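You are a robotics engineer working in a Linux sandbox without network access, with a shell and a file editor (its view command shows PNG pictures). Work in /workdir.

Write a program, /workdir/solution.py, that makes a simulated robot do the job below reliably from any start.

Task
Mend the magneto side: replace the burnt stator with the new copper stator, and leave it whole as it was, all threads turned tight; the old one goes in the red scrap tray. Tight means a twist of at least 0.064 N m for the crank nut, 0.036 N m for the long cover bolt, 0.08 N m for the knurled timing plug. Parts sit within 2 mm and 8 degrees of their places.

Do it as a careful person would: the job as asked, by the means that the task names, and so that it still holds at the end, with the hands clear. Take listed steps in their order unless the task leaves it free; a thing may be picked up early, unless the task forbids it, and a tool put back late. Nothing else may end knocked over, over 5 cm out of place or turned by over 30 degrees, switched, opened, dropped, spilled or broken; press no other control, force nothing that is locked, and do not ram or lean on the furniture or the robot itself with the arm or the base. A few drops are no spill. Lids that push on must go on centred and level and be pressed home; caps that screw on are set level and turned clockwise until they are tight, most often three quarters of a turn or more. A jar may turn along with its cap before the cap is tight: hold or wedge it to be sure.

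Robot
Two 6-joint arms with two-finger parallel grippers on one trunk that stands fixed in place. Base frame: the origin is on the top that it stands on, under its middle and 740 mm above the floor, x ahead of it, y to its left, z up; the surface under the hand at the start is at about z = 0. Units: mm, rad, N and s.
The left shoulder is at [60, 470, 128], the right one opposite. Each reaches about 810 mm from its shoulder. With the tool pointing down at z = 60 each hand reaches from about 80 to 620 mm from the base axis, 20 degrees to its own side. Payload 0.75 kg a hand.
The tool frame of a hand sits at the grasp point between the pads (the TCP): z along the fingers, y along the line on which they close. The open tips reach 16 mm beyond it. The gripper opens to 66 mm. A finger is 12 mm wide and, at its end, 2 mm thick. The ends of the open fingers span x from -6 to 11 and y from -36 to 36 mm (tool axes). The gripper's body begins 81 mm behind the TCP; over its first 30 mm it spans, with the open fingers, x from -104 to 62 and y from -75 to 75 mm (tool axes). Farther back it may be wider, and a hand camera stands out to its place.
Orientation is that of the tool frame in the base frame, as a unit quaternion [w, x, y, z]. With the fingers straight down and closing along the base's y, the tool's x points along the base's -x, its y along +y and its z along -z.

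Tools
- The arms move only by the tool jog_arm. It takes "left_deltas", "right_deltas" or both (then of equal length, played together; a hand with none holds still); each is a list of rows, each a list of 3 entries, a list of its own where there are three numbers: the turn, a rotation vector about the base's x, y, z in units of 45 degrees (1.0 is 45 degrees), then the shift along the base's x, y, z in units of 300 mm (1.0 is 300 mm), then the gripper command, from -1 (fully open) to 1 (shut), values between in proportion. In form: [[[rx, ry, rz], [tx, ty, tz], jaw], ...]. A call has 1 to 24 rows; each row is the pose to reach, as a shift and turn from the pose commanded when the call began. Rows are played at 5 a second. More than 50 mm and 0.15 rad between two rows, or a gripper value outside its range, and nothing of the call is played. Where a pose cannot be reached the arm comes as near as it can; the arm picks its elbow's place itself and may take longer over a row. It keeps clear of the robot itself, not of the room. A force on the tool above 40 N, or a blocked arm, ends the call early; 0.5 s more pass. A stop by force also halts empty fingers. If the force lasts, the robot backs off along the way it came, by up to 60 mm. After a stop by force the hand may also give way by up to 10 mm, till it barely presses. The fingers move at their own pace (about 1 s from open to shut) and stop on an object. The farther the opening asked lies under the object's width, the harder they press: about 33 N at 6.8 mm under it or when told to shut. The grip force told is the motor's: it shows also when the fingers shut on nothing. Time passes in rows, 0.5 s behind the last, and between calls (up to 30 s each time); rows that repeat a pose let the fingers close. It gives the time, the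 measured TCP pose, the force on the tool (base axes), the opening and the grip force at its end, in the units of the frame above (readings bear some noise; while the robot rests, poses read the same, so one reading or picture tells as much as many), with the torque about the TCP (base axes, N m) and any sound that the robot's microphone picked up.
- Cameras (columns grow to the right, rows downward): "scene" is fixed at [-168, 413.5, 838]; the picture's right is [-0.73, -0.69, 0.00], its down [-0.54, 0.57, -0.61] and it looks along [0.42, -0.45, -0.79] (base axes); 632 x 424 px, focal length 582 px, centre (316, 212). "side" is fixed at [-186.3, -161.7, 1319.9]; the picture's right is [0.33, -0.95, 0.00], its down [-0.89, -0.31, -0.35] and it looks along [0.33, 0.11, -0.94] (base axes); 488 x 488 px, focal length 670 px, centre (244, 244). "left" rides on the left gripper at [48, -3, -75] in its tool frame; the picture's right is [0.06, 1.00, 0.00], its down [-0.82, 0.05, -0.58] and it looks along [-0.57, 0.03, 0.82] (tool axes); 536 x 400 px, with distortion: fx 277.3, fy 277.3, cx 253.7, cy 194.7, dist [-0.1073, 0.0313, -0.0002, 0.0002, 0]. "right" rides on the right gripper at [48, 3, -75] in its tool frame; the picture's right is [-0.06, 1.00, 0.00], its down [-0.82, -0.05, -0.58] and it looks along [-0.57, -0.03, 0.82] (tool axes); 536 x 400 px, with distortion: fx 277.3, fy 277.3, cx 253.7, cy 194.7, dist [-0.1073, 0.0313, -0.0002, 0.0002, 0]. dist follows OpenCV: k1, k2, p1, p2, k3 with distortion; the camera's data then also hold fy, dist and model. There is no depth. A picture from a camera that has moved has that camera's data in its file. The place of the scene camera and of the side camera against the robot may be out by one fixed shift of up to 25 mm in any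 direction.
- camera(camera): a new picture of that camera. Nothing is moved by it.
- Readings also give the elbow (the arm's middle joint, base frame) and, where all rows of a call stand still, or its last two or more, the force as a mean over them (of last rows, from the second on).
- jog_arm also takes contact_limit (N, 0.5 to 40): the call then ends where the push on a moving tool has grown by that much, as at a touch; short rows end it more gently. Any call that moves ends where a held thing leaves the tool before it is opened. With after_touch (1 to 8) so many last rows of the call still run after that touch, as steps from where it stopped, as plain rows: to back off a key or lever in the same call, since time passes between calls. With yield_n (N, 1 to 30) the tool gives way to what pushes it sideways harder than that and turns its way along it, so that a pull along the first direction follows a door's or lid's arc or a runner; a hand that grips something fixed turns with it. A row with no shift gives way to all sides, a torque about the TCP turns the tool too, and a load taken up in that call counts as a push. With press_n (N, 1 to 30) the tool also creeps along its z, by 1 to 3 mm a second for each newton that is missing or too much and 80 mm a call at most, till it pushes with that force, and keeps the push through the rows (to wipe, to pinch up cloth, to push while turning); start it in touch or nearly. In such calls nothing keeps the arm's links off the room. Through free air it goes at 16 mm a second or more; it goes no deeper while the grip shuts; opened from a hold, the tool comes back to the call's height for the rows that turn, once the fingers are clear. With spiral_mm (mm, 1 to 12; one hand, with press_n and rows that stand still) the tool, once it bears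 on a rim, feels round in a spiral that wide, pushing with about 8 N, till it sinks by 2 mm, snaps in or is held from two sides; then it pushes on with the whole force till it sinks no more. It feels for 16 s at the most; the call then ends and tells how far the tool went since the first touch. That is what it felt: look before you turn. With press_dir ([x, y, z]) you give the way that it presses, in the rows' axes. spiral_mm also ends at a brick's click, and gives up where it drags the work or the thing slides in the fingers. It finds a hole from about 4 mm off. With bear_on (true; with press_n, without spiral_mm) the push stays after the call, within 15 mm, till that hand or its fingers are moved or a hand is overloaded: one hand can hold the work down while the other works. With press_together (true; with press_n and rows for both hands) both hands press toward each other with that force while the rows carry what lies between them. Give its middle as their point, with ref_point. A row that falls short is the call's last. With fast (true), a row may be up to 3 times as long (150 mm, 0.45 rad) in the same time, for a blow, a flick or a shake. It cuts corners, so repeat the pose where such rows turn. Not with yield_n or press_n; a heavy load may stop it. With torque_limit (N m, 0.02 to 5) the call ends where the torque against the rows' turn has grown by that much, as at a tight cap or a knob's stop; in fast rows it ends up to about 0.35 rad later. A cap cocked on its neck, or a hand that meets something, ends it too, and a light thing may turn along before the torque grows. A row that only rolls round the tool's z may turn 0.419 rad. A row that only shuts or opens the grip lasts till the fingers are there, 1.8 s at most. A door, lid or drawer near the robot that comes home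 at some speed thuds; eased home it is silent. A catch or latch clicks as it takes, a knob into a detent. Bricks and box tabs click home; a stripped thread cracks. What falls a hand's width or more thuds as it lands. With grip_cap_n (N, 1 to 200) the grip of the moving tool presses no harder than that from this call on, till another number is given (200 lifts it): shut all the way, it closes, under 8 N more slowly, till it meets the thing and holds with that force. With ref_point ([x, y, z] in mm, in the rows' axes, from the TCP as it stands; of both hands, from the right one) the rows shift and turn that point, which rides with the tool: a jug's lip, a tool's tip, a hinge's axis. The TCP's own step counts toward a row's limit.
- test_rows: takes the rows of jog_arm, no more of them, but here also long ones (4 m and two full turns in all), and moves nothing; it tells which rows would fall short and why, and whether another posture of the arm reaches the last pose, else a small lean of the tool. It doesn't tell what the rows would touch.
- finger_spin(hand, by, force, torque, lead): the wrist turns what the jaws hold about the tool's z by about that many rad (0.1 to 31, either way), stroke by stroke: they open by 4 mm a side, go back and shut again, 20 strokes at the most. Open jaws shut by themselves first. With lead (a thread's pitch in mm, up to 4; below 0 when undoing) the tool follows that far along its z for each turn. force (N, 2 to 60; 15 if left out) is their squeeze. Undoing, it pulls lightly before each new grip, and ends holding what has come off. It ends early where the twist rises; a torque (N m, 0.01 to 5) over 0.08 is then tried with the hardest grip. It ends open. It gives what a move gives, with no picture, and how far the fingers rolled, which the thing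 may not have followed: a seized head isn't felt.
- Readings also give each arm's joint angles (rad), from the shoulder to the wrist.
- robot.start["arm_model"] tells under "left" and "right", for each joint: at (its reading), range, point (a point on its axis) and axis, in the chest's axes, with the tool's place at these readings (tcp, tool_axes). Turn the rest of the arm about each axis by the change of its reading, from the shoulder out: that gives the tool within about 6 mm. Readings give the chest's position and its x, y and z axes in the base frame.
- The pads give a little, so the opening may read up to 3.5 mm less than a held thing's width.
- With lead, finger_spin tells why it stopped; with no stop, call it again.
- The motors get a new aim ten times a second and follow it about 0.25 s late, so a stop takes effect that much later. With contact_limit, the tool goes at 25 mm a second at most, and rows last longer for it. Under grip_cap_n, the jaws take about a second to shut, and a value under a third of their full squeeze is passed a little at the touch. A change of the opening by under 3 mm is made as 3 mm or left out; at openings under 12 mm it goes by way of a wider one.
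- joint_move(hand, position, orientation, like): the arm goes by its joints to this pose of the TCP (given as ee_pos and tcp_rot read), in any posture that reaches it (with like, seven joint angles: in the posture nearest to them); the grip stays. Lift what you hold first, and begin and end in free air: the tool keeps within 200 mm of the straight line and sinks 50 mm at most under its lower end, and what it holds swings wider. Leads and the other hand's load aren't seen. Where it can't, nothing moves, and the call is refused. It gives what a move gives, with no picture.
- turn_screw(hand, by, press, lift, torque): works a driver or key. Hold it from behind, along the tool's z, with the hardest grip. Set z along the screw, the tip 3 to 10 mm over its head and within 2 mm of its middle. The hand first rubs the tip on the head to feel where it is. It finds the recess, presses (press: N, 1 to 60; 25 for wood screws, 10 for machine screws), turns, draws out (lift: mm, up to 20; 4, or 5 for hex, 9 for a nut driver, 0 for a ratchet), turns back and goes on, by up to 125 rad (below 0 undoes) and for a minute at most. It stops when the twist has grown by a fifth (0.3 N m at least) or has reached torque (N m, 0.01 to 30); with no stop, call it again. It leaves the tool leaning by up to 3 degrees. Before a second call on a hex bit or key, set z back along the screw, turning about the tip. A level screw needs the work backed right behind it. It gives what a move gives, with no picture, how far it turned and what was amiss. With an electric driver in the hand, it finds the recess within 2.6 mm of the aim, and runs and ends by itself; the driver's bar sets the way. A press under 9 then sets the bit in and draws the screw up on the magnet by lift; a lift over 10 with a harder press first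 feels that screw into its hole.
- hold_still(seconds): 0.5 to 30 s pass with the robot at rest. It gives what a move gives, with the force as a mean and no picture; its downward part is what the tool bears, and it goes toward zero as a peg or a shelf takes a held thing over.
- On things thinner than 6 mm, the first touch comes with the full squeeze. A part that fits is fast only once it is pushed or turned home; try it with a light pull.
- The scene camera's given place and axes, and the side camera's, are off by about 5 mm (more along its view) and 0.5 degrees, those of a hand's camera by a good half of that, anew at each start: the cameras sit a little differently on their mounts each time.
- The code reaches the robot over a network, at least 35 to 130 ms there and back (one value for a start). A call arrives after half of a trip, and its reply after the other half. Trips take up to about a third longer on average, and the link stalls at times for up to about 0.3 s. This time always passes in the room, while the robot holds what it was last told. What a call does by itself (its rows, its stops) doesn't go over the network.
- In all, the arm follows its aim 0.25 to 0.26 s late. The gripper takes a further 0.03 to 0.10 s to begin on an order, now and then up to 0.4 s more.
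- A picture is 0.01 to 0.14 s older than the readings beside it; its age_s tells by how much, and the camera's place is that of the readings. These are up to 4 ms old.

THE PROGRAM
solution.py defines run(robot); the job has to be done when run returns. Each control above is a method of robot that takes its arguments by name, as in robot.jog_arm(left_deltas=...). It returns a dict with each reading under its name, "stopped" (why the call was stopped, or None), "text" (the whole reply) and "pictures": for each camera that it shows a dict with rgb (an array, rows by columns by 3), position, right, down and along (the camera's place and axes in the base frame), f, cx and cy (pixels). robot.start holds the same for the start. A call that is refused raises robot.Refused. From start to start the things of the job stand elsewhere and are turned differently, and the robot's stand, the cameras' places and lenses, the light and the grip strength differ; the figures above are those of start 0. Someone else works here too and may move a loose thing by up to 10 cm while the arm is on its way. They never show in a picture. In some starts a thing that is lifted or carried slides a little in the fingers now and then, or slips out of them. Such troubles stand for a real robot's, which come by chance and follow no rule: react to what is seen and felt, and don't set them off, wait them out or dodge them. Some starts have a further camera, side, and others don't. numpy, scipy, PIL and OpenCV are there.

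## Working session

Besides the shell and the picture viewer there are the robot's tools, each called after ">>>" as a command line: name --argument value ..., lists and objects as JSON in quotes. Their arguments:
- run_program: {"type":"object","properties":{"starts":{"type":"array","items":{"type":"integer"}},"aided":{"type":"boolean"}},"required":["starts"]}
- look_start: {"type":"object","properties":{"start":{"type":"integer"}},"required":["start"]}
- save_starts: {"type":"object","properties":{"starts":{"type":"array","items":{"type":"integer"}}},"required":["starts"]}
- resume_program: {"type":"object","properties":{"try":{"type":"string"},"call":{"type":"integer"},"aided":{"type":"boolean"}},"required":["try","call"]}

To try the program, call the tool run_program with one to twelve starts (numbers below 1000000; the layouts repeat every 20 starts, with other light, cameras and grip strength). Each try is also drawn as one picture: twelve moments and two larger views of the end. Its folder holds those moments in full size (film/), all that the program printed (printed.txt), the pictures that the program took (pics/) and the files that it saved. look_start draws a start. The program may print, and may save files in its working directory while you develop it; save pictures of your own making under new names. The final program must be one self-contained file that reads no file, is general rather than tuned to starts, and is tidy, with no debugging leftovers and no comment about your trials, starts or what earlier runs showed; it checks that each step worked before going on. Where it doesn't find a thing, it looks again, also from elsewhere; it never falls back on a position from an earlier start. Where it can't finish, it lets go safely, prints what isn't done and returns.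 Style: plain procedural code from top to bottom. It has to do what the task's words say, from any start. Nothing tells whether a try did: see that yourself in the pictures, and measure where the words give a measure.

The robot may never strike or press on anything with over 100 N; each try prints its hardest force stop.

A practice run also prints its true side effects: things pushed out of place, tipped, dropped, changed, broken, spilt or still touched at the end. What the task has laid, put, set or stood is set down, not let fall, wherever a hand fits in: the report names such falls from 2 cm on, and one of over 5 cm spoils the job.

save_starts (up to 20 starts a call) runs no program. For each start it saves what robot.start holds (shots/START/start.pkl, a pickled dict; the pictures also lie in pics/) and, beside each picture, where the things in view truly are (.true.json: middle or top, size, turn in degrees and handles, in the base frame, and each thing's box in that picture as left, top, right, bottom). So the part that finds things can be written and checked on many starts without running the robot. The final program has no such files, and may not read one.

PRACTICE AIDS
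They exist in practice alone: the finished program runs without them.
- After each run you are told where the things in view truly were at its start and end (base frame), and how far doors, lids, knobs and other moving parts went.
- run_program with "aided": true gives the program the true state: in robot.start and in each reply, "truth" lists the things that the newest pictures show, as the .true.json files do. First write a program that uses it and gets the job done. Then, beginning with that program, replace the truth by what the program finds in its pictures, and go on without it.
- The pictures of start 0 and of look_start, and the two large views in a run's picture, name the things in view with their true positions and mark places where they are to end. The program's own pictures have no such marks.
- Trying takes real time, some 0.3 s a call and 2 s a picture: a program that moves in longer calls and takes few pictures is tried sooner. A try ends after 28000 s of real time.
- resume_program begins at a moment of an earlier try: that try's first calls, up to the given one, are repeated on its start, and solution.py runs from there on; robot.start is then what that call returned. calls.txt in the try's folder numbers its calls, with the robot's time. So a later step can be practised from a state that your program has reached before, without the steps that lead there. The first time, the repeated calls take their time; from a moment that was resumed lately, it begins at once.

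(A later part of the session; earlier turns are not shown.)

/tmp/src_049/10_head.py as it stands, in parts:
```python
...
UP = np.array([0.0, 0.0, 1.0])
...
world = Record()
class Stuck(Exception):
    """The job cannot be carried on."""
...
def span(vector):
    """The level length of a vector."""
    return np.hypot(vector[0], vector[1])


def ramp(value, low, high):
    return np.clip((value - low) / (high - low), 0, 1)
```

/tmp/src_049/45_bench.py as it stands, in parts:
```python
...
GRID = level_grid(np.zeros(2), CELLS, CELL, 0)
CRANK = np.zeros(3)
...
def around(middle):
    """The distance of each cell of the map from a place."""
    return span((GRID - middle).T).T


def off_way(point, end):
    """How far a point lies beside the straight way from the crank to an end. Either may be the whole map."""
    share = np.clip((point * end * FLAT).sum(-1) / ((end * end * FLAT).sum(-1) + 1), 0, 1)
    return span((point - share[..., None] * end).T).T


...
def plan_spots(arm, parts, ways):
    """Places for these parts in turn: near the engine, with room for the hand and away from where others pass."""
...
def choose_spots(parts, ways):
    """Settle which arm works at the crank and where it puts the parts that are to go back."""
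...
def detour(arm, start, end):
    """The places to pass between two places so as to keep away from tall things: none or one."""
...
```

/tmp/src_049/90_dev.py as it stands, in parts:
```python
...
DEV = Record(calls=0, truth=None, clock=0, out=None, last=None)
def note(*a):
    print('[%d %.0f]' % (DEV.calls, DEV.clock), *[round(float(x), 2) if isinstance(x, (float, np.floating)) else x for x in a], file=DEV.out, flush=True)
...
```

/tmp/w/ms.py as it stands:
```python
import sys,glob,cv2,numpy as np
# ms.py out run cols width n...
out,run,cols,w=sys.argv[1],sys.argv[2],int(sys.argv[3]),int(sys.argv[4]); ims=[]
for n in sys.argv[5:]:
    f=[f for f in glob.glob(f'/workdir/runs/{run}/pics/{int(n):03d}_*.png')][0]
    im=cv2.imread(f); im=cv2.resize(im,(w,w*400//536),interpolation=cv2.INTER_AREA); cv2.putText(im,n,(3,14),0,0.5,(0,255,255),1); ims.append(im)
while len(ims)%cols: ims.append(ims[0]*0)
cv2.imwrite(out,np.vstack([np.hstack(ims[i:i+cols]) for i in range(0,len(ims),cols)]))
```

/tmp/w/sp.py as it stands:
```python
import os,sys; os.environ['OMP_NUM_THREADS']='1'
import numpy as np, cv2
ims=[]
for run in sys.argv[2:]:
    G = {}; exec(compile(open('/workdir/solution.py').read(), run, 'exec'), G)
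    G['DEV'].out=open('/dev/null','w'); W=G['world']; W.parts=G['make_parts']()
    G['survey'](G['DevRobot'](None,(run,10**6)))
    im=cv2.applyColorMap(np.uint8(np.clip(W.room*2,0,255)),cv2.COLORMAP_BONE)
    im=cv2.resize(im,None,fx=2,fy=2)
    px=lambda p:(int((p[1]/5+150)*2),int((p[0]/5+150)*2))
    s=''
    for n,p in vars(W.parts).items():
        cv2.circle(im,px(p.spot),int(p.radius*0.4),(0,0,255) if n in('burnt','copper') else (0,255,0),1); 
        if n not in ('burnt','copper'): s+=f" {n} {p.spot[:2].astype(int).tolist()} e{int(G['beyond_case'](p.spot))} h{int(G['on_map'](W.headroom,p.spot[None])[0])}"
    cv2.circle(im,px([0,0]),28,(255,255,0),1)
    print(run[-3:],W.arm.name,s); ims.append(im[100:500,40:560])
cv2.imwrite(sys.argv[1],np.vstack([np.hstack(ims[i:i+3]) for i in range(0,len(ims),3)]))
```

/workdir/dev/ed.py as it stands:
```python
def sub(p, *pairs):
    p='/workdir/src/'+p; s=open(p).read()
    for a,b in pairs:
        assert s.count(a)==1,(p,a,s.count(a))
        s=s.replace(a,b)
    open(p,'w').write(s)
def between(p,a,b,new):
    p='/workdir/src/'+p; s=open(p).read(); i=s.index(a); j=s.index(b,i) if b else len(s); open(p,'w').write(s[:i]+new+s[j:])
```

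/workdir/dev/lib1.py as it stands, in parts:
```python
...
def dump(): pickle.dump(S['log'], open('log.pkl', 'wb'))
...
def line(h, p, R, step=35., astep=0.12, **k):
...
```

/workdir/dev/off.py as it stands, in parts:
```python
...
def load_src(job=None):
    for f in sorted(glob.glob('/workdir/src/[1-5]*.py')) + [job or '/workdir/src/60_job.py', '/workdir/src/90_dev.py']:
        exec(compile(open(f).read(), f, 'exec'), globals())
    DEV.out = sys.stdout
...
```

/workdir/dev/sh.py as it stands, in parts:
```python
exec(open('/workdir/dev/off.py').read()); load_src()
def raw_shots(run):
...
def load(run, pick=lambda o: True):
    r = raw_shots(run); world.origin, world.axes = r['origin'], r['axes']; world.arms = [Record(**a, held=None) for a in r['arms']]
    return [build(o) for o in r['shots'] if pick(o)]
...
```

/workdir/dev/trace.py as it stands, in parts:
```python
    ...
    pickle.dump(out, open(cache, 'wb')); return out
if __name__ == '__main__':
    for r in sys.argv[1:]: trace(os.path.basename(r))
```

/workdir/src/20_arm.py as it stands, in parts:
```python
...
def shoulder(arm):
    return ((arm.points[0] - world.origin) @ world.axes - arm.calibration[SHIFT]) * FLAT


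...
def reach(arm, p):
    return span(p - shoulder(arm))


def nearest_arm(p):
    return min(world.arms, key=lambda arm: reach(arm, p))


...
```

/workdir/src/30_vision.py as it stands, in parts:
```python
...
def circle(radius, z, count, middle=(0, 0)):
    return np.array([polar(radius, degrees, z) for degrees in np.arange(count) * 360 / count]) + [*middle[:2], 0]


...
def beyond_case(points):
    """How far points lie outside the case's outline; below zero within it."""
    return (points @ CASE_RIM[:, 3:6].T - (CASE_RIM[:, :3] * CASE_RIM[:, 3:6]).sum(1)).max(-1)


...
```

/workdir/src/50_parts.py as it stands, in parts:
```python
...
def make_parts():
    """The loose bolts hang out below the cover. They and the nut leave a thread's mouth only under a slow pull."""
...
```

View /tmp/w/c.png

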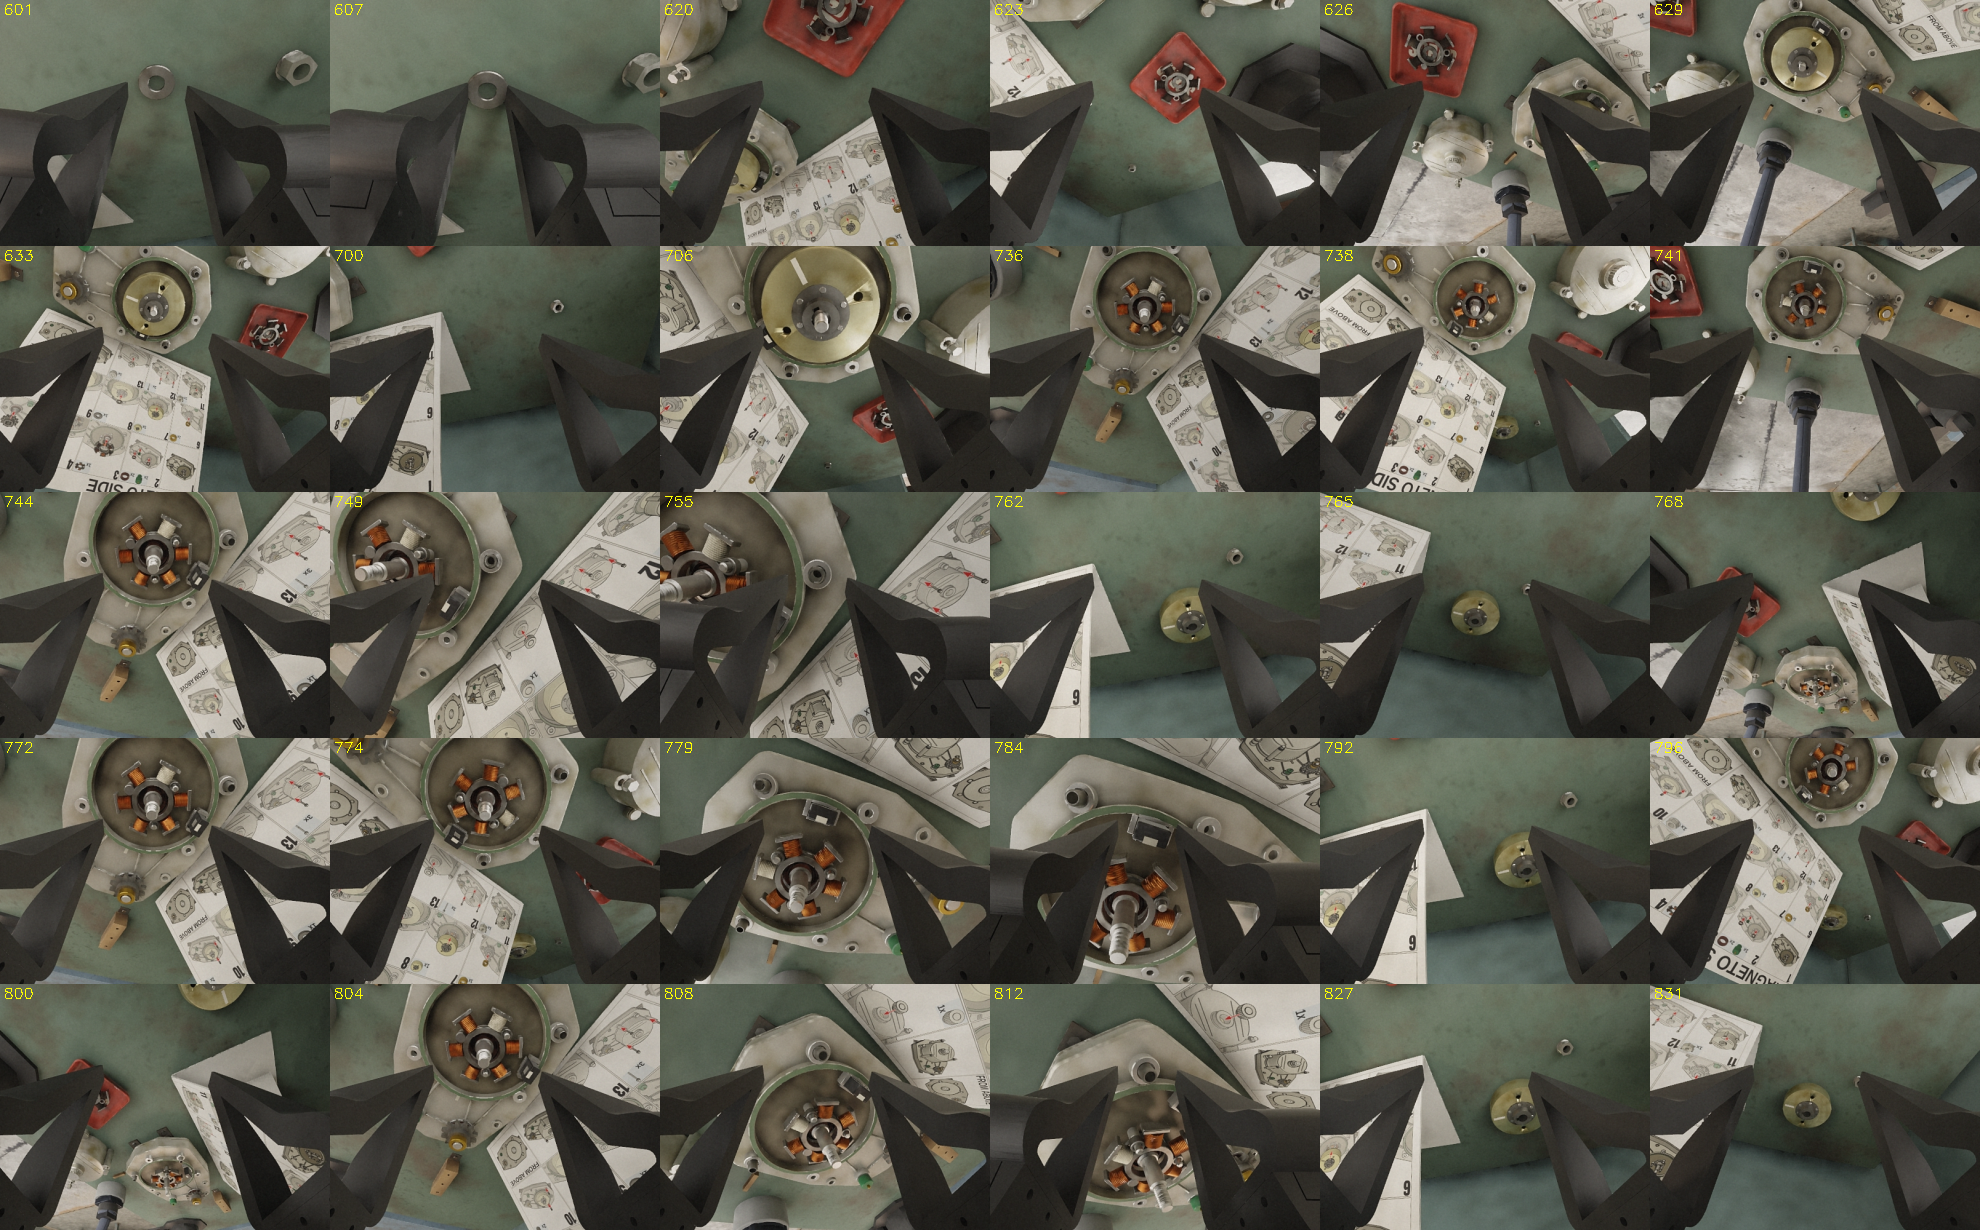

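```bash
cd /workdir; python - <<'E'
import cv2,numpy as np
d='runs/049_start1005/pics/'
def c(n,x,y,r,cam='left'):
    im=cv2.imread(f'{d}{n}_{cam}.png'); im=np.pad(im,((r,r),(r,r),(0,0))); o=cv2.resize(im[y:y+2*r,x:x+2*r],(420,420),interpolation=cv2.INTER_CUBIC); cv2.putText(o,str(n),(3,14),0,0.5,(0,255,255),1); return o
cv2.imwrite('/tmp/w/c.png',np.hstack([c(620,280,30,70),c(623,305,135,50),c(626,180,75,55),cv2.resize(cv2.imread(d+'482_left.png'),(563,420))]))
E
sed -n '560,575p' runs/049_start1005/calls.txt | tr '\n' ';'; python /tmp/w/sp.py 2>&1 | head -3
```

```text
560 906.6 s jog_arm;561 907.9 s jog_arm;562 908.7 s jog_arm;563 909.8 s jog_arm;564 912.0 s jog_arm;565 913.1 s jog_arm;566 913.2 s camera;567 914.5 s jog_arm;568 918.9 s jog_arm;569 918.9 s camera;570 923.7 s jog_arm;571 927.3 s jog_arm;572 927.4 s camera;573 929.5 s jog_arm;574 931.0 s jog_arm;575 931.1 s camera;Traceback (most recent call last):
  File "/tmp/w/sp.py", line 17, in <module>
    cv2.imwrite(sys.argv[1],np.vstack([np.hstack(ims[i:i+3]) for i in range(0,len(ims),3)]))
```

View /tmp/w/c.png

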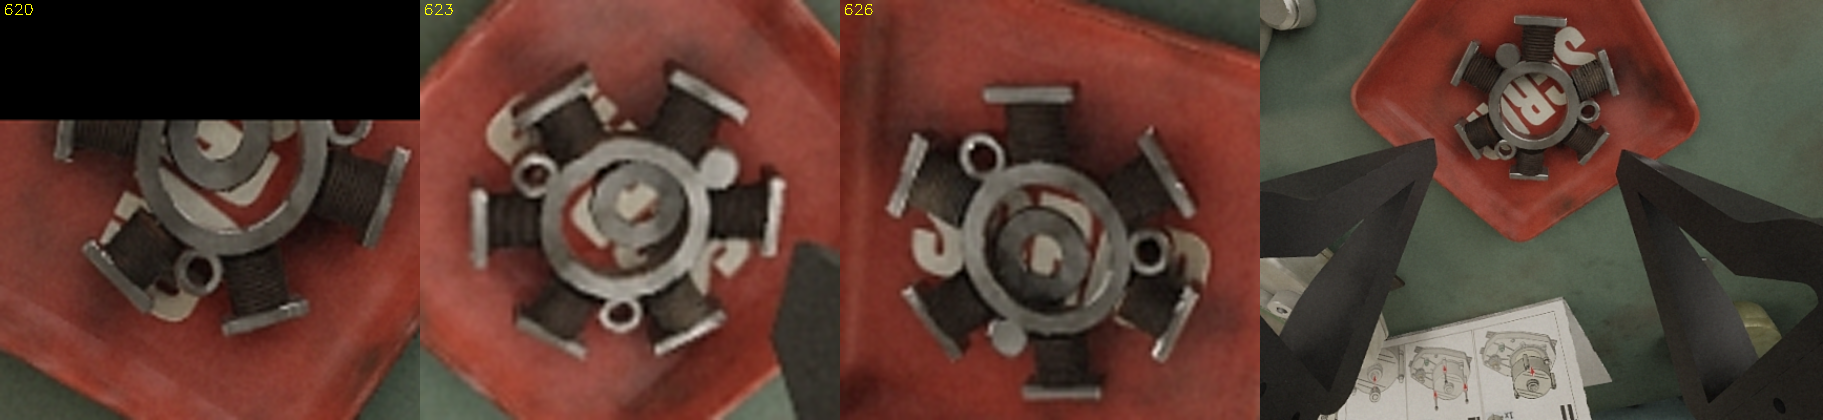

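```bash
cd /workdir; cat /tmp/w/sp.py; for r in runs/0{39,47,50}_start*; do s=${r##*start}; echo -n "$(basename $r):$((s%20)) "; done; python /tmp/w/ms.py /tmp/w/c.png 049_start1009 4 440 $(ls runs/049_start1009/pics/*.png | xargs -n1 basename | sort -n | tail -62 | head -4 | cut -d_ -f1) 1021 1023 1025 1029; ls runs/049_start1009/pics/*.png | xargs -n1 basename | sort -n | cut -d_ -f1 | awk '$1>560' | tr '\n' ' '
```

```text
import os,sys; os.environ['OMP_NUM_THREADS']='1'
import numpy as np, cv2
ims=[]
for run in sys.argv[2:]:
    G = {}; exec(compile(open('/workdir/solution.py').read(), run, 'exec'), G)
    G['DEV'].out=open('/dev/null','w'); W=G['world']; W.parts=G['make_parts']()
    G['survey'](G['DevRobot'](None,(run,10**6)))
    im=cv2.applyColorMap(np.uint8(np.clip(W.room*2,0,255)),cv2.COLORMAP_BONE)
    im=cv2.resize(im,None,fx=2,fy=2)
    px=lambda p:(int((p[1]/5+150)*2),int((p[0]/5+150)*2))
    s=''
    for n,p in vars(W.parts).items():
        cv2.circle(im,px(p.spot),int(p.radius*0.4),(0,0,255) if n in('burnt','copper') else (0,255,0),1); 
        if n not in ('burnt','copper'): s+=f" {n} {p.spot[:2].astype(int).tolist()} e{int(G['beyond_case'](p.spot))} h{int(G['on_map'](W.headroom,p.spot[None])[0])}"
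    cv2.circle(im,px([0,0]),28,(255,255,0),1)
    print(run[-3:],W.arm.name,s); ims.append(im[100:500,40:560])
cv2.imwrite(sys.argv[1],np.vstack([np.hstack(ims[i:i+3]) for i in range(0,len(ims),3)]))
039_start200:0 039_start202:2 039_start203:3 039_start205:5 039_start207:7 039_start210:10 039_start211:11 039_start212:12 039_start214:14 039_start215:15 039_start216:16 039_start219:19 047_start300:0 047_start301:1 047_start302:2 047_start304:4 047_start306:6 047_start307:7 047_start308:8 047_start309:9 047_start311:11 047_start313:13 047_start317:17 047_start318:18 050_start1005:5 050_start1006:6 050_start1009:9 562 565 573 580 584 600 603 607 610 615 633 639 643 646 652 677 681 687 690 693 697 700 704 707 710 713 716 721 727 729 732 734 737 741 744 748 751 754 756 759 761 764 769 771 774 776 780 784 787 790 793 796 798 801 804 808 811 814 816 819 823 826 829 832 835 837 841 844 849 851 854 856 859 863 866 869 872 876 879 884 890 894 899 904 906 909 914 916 920 923 926 929 931 934 936 940 971 1001 1003 1006 1009 1011 1016 1021 1023 1025 1029 1033 1036 1041 1043 1045 1048 1053 1061 1067 1069 1071 1074 1079 1086 1088 1091 1094 1098 1101 1108 1110 1112 1115 1119 1124 1126 1129 1132 1134 1137 1143 1146 1149 1151 1153 1156 
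```

```bash
cd /workdir; python /tmp/w/ms.py /tmp/w/c.png 049_start1009 4 490 643 646 652 677 681 687 690 693; python /tmp/w/sp.py /tmp/w/s.png 047_start300 047_start301 047_start302 039_start203 047_start304 050_start1005 050_start1006 047_start307 047_start308 050_start1009 039_start210 047_start311 039_start212 047_start313 039_start214 039_start215 039_start216 047_start317 047_start318 039_start219 039_start200
```

```text
300 left  cover [260, 270] e266 h150 nut [-195, 120] e112 h167 washer [-160, 50] e68 h116 flywheel [-100, 195] e118 h120
301 left  cover [255, 300] e288 h155 nut [-180, 140] e119 h160 washer [-165, 60] e73 h121 flywheel [-80, 200] e110 h126
302 left  cover [290, 415] e403 h120 nut [270, 260] e263 h140 washer [220, 200] e186 h120 flywheel [-160, 170] e132 h162Traceback (most recent call last):
  File "/tmp/w/sp.py", line 7, in <module>
    G['survey'](G['DevRobot'](None,(run,10**6)))
    ~~~~~~~~~~~^^^^^^^^^^^^^^^^^^^^^^^^^^^^^^^^^
  File "039_start203", line 1716, in survey
  File "039_start203", line 891, in calibrate
  File "039_start203", line 251, in swing
  File "039_start203", line 220, in call
  File "039_start203", line 1959, in f
RuntimeError: replay differs at 20: joint_move for camera
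```

View /tmp/w/c.png

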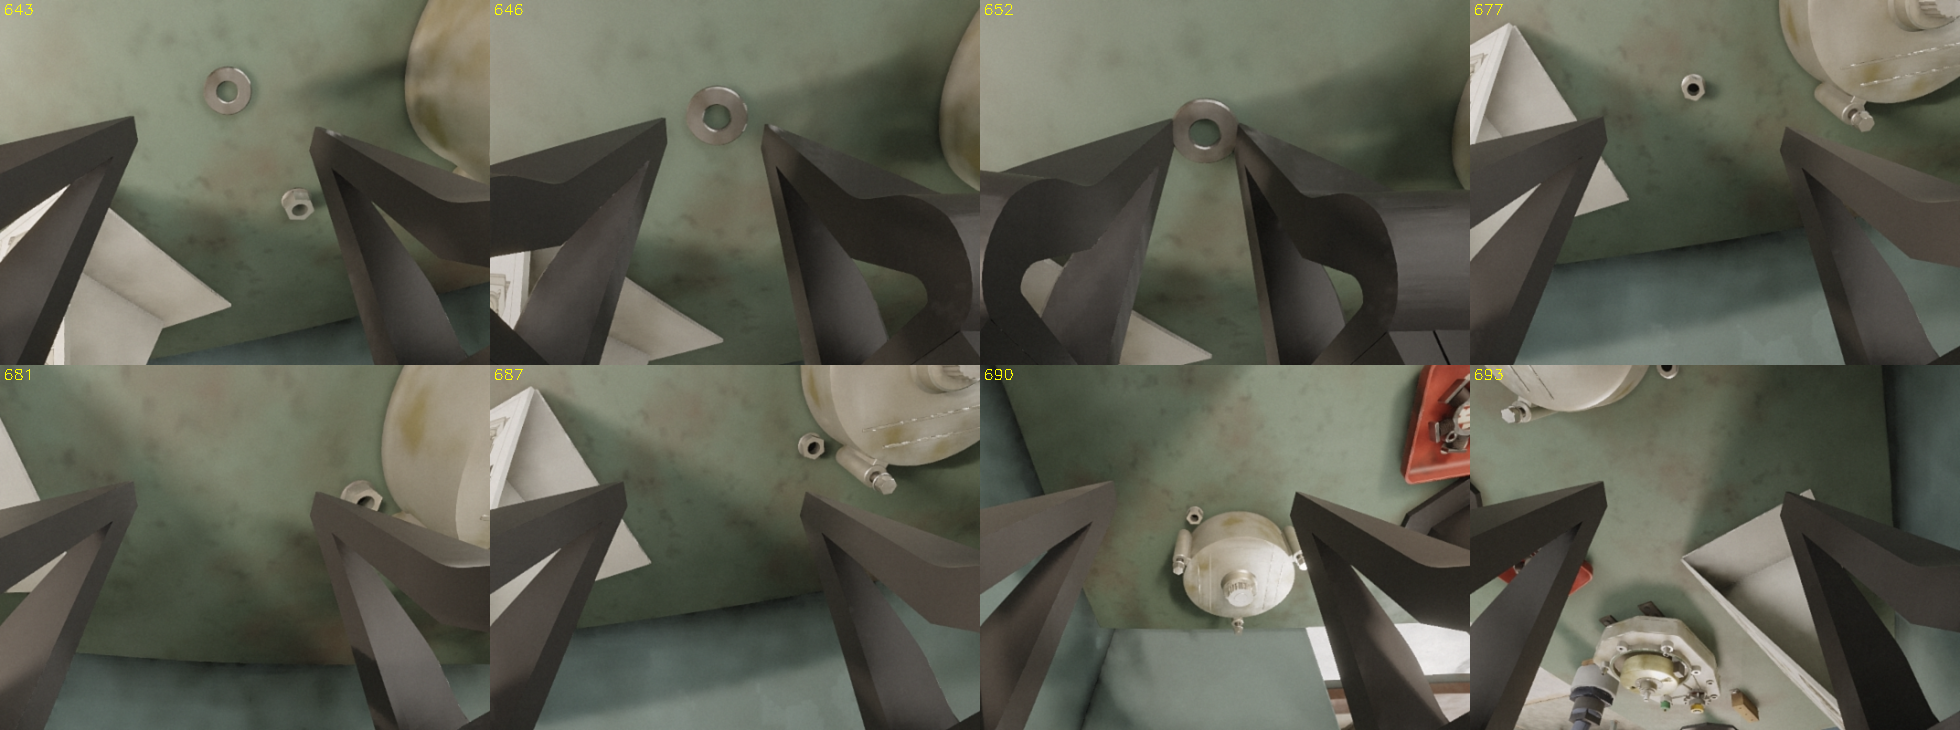

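```bash
cd /workdir; cat > /tmp/w/maps.py <<'E'
import os,sys; os.environ['OMP_NUM_THREADS']='1'
import numpy as np, pickle
os.makedirs('/tmp/maps',exist_ok=True)
for run in sys.argv[1:]:
    G = {}; exec(compile(open(f'/workdir/runs/{run}/solution.py').read(), run, 'exec'), G)
    G['DEV'].out=open('/dev/null','w'); W=G['world']; W.parts=G['make_parts'](); out={}; cs=G['choose_spots']
    def hook(parts,ways):
        out.update(room=W.room.copy(),headroom=W.headroom,stains=W.stains,ways=ways,origin=W.origin,axes=W.axes,arms=[{k:v for k,v in vars(a).items()} for a in W.arms]); cs(parts,ways)
    G['choose_spots']=hook
    G['survey'](G['DevRobot'](None,(run,10**6))); out['room_after']=W.room
    pickle.dump(out,open('/tmp/maps/%02d.pkl'%(int(run.split('start')[1])%20),'wb'))
E
(python /tmp/w/maps.py 047_start300 047_start301 047_start302 039_start203 047_start304 050_start1005 047_start306 047_start307 047_start308 050_start1009 &  python /tmp/w/maps.py 039_start210 047_start311 039_start212 047_start313 039_start214 039_start215 039_start216 047_start317 047_start318 039_start219; wait); ls /tmp/maps | wc -l; sed -n 1,94p src/20_arm.py | grep -n "def \|POLE" 
```

```text
20
5:POLE_RADIUS = 24
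11:def make_arm(start, name):
27:def forward(arm, q):
39:def weight_levers(arm, q):
45:def joint_errors(arm, q, calibration):
50:def pose(arm, q=None, calibration=None):
58:def lens_pose(arm, q, calibration):
63:def readings_for(arm, p, R, near=None):
81:def shoulder(arm):
85:def pole():
91:def reach(arm, p):
```

```bash
cd /workdir; cat > /tmp/w/plans.py <<'E'
exec(open('/workdir/dev/off.py').read()); load_src(); DEV.out=open('/dev/null','w')
def setup(k):
    m=pickle.load(open('/tmp/maps/%02d.pkl'%k,'rb'))
    for n in ('room','headroom','stains','origin','axes'): setattr(world,n,m[n])
    world.arms=[Record(**a) for a in m['arms']]; world.parts=P=make_parts(); world.tray=P.burnt.spot=m['ways'][0]; P.copper.spot=P.copper.t=m['ways'][1]
    choose_spots([P.washer,P.nut,P.flywheel,P.cover],m['ways']); room=world.room; world.room=m['room_after']
    for p in (P.cover,P.flywheel,P.nut,P.burnt): p.t,p.placed,p.mounted=p.spot,True,False
    return P,room
if __name__=='__main__':
  ims=[]
  for k in range(20):
    P,room=setup(k)
    im=cv2.cvtColor(np.uint8(np.clip(room*2,0,160))+np.uint8(40*(world.headroom>105)),cv2.COLOR_GRAY2BGR); im=cv2.resize(im,None,fx=2,fy=2)
    px=lambda p:(int((p[1]/5+150)*2),int((p[0]/5+150)*2)); s=''
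    for n,p in vars(P).items():
        cv2.circle(im,px(p.spot),int(p.radius*0.4),(0,0,255) if n in('burnt','copper') else (0,255,0),1)
        if p.small:
            world.arm.held=p; way=[p.spot]+detour(world.arm,p.spot+140*UP,140*UP)+[CRANK]; world.arm.held=None
            for a,b in zip(way,way[1:]): cv2.line(im,px(a),px(b),(0,255,255),1)
            pts=np.vstack([np.linspace(a,b,30) for a,b in zip(way,way[1:])])
            s+=f" {n[:3]} d{span(p.spot):.0f} e{beyond_case(p.spot):.0f} c{span(p.spot-P.cover.spot):.0f} f{span(p.spot-P.flywheel.spot):.0f} way: tray {span((pts-world.tray).T).min():.0f} cover {span((pts-P.cover.spot).T).min():.0f} fly {span((pts-P.flywheel.spot).T).min():.0f} |"
    cv2.circle(im,px(world.tray),28,(0,0,255),1); cv2.circle(im,px([0,0]),28,(255,255,0),1); cv2.circle(im,px(shoulder(world.arm)),5,(255,0,255),-1)
    im=np.ascontiguousarray(im[170:480,60:540]); cv2.putText(im,str(k),(3,14),0,0.5,(0,255,255),1); ims.append(im); print(k,world.arm.name[0],s)
  cv2.imwrite('/tmp/w/s.png',np.vstack([np.hstack(ims[i:i+4]) for i in range(0,20,4)]))
E
python /tmp/w/plans.py
```

```text
0 l  nut d226 e108 c481 f120 way: tray 197 cover 375 fly 115 | was d163 e63 c470 f153 way: tray 200 cover 375 fly 153 |
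1 l  nut d226 e108 c487 f120 way: tray 247 cover 394 fly 115 | was d163 e63 c480 f153 way: tray 256 cover 394 fly 153 |
2 l  nut d235 e133 c288 f325 way: tray 128 cover 288 fly 286 | was d230 e127 c366 f387 way: tray 180 cover 364 fly 297 |
3 r  nut d255 e77 c247 f261 way: tray 211 cover 247 fly 219 | was d246 e60 c156 f356 way: tray 211 cover 156 fly 246 |
4 l  nut d252 e144 c573 f415 way: tray 200 cover 467 fly 355 | was d200 e92 c494 f339 way: tray 180 cover 466 fly 336 |
5 l  nut d450 e340 c453 f117 way: tray 39 cover 189 fly 117 | was d360 e253 c381 f115 way: tray 28 cover 181 fly 115 |
6 r  nut d229 e61 c403 f115 way: tray 264 cover 403 fly 115 | was d170 e62 c519 f230 way: tray 264 cover 503 fly 227 |
7 r  nut d263 e155 c579 f516 way: tray 176 cover 504 fly 413 | was d240 e64 c324 f224 way: tray 176 cover 324 fly 224 |
8 l  nut d227 e113 c470 f118 way: tray 212 cover 375 fly 111 | was d164 e63 c465 f152 way: tray 220 cover 375 fly 152 |
9 l  nut d370 e267 c155 f451 way: tray 102 cover 154 fly 217 | was d315 e211 c166 f369 way: tray 73 cover 166 fly 206 |
10 r  nut d461 e257 c159 f504 way: tray 273 cover 134 fly 204 | was d254 e87 c388 f116 way: tray 273 cover 388 fly 102 |
11 r  nut d382 e224 c168 f462 way: tray 237 cover 157 fly 232 | was d327 e146 c155 f383 way: tray 237 cover 155 fly 232 |
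12 r  nut d388 e175 c155 f236 way: tray 209 cover 155 fly 114 | was d201 e91 c518 f230 way: tray 209 cover 503 fly 224 |
13 l  nut d265 e146 c514 f190 way: tray 227 cover 378 fly 125 | was d223 e123 c435 f114 way: tray 221 cover 378 fly 114 |
14 l  nut d398 e280 c155 f419 way: tray 101 cover 155 fly 219 | was d323 e214 c155 f372 way: tray 101 cover 155 fly 219 |
15 l  nut d190 e91 c465 f116 way: tray 161 cover 465 fly 116 | was d360 e257 c157 f453 way: tray 16 cover 157 fly 170 |
16 l  nut d291 e177 c154 f427 way: tray 129 cover 154 fly 224 | was d238 e135 c155 f353 way: tray 156 cover 155 fly 224 |
17 r  nut d240 e64 c279 f231 way: tray 206 cover 279 fly 229 | was d217 e104 c509 f115 way: tray 206 cover 480 fly 115 |
18 r  nut d382 e224 c159 f485 way: tray 227 cover 147 fly 245 | was d319 e144 c155 f404 way: tray 227 cover 155 fly 246 |
19 l  nut d288 e186 c157 f331 way: tray 145 cover 157 fly 212 | was d190 e88 c247 f255 way: tray 152 cover 247 fly 216 |
```

View /tmp/w/s.png

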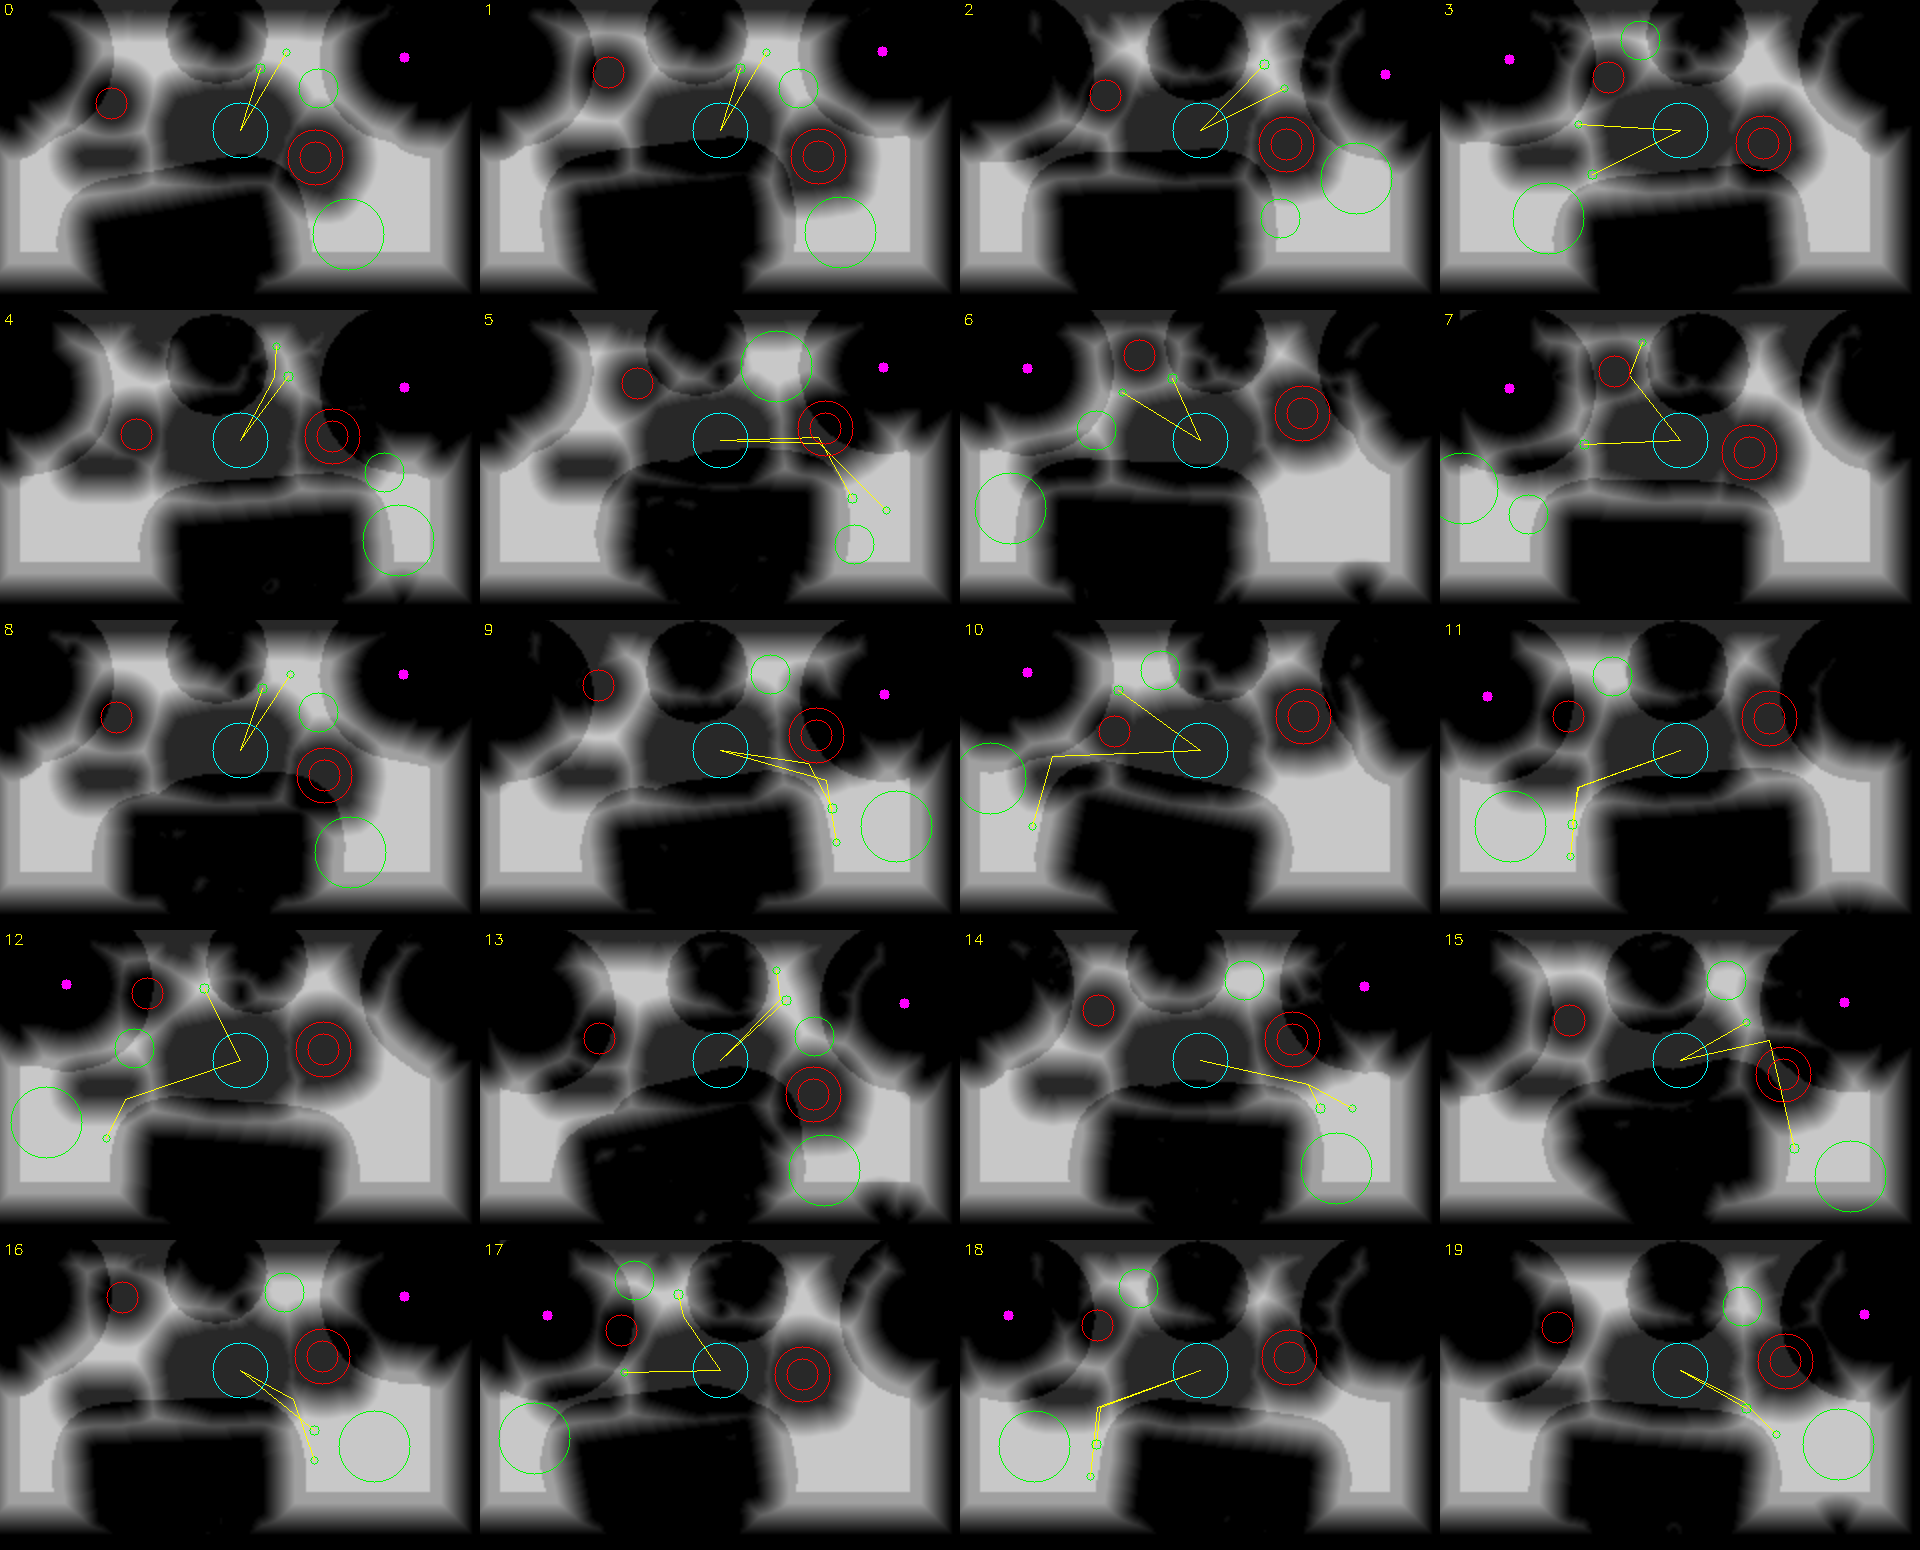

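```bash
cd /workdir; cat > /tmp/w/e.py <<'E'
exec(open('/workdir/dev/ed.py').read())
between('45_bench.py','def plan_spots','def detour','''def plan_spots(arm, parts, ways, taken=()):
    """Places for these parts in turn: near the engine, with room for the hand and away from where others pass.

    Small parts are easily lost, so it matters more that their way is short and does not lead over the tray.
    """
    margin = np.minimum(world.headroom - 105, 480 - around(shoulder(arm)))
    long_way = 0.03 * around(CRANK) + 10 * ramp(off_way(world.tray, GRID), 150, 80)
    drawbacks = 20 * np.maximum(world.stains, 0) + 5 * ramp(world.room, 110, 40)
    plan = Record(arm=arm, spots=list(taken), merit=-0.05 * reach(arm, CRANK))
    for part in parts:
        fits = np.minimum(margin, world.room - max(part.radius + 10, 40))
        merit = -drawbacks - long_way * (2 if part.small else 0.5)
        for other, spot in plan.spots:
            apart = max(other.radius + part.radius + 25, other.radius + 50, part.radius + 50)
            fits = np.minimum(fits, around(spot) - apart)
            merit -= 0.15 * other.top * ramp(off_way(spot, GRID), other.radius + 60, other.radius)
            merit -= 0.1 * abs(other.top - part.top) * ramp(around(spot), apart + 70, apart)
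        for end in ways + [spot for _, spot in plan.spots]:
            merit -= 0.15 * part.top * ramp(off_way(GRID, end), part.radius + 60, part.radius)
        merit += np.minimum(fits, 15) + 2 * np.minimum(fits, 0)
        best = np.unravel_index(merit.argmax(), merit.shape)
        plan.spots.append((part, GRID[best]))
        plan.merit += merit[best] if fits[best] > -12 else -np.inf
    return plan


def choose_spots(parts, ways):
    """Settle which arm works at the crank and where it puts the parts that are to go back."""
    arms = [arm for arm in world.arms if reach(arm, CRANK) < 505 or arm is nearest_arm(CRANK)]
    plans = [plan_spots(arm, order, ways) for arm in arms for order in permutations(parts)]
    plan = max(plans, key=lambda plan: plan.merit)
    if plan.merit == -np.inf:
        raise Stuck('there is no room on the bench for the parts')
    world.arm = plan.arm
    for part, spot in plan.spots:
        part.spot = spot
    note('spots', plan.arm.name, plan.merit, *[f'{part.name} {spot[:2]}' for part, spot in plan.spots])


''')
E
python /tmp/w/e.py; python /tmp/w/plans.py
```

```text
0 l  nut d227 e129 c394 f248 way: tray 161 cover 368 fly 248 | was d204 e99 c492 f377 way: tray 200 cover 378 fly 361 |
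1 l  nut d220 e120 c294 f363 way: tray 182 cover 294 fly 345 | was d215 e104 c424 f474 way: tray 253 cover 418 fly 361 |
2 l  nut d287 e166 c493 f420 way: tray 182 cover 319 fly 354 | was d230 e127 c412 f351 way: tray 180 cover 319 fly 350 |
3 r  nut d172 e63 c503 f466 way: tray 211 cover 503 fly 405 | was d242 e59 c306 f170 way: tray 211 cover 306 fly 170 |
4 l  nut d246 e134 c453 f589 way: tray 208 cover 420 fly 487 | was d195 e90 c383 f512 way: tray 172 cover 383 fly 486 |
5 l  nut d226 e114 c419 f395 way: tray 199 cover 378 fly 395 | was d169 e68 c440 f447 way: tray 240 cover 380 fly 443 |
6 r  nut d229 e61 c403 f115 way: tray 264 cover 403 fly 115 | was d170 e62 c519 f230 way: tray 264 cover 503 fly 227 |
7 r  nut d263 e155 c696 f516 way: tray 176 cover 604 fly 413 | was d240 e64 c410 f224 way: tray 176 cover 410 fly 224 |
8 l  nut d225 e126 c385 f260 way: tray 167 cover 362 fly 260 | was d225 e109 c471 f359 way: tray 213 cover 375 fly 355 |
9 l  nut d206 e99 c399 f120 way: tray 188 cover 320 fly 120 | was d184 e83 c322 f115 way: tray 145 cover 308 fly 115 |
10 r  nut d219 e77 c432 f437 way: tray 273 cover 430 fly 437 | was d217 e106 c508 f515 way: tray 273 cover 463 fly 514 |
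11 r  nut d227 e94 c465 f375 way: tray 237 cover 433 fly 314 | was d240 e64 c291 f178 way: tray 237 cover 291 fly 178 |
12 r  nut d239 e67 c285 f301 way: tray 209 cover 285 fly 301 | was d201 e91 c452 f476 way: tray 209 cover 390 fly 476 |
13 l  nut d209 e101 c312 f333 way: tray 150 cover 312 fly 329 | was d220 e120 c396 f423 way: tray 219 cover 396 fly 365 |
14 l  nut d269 e155 c581 f412 way: tray 159 cover 534 fly 350 | was d211 e104 c604 f426 way: tray 194 cover 536 fly 353 |
15 l  nut d189 e90 c386 f369 way: tray 168 cover 376 fly 369 | was d202 e94 c494 f484 way: tray 252 cover 389 fly 468 |
16 l  nut d291 e178 c212 f423 way: tray 126 cover 212 fly 224 | was d220 e116 c264 f344 way: tray 162 cover 264 fly 224 |
17 r  nut d210 e98 c509 f120 way: tray 206 cover 480 fly 120 | was d240 e64 c279 f226 way: tray 206 cover 279 fly 224 |
18 r  nut d220 e88 c467 f459 way: tray 227 cover 433 fly 387 | was d250 e62 c260 f172 way: tray 227 cover 260 fly 172 |
19 l  nut d219 e117 c449 f431 way: tray 172 cover 386 fly 431 | was d190 e88 c210 f300 way: tray 152 cover 210 fly 300 |
```

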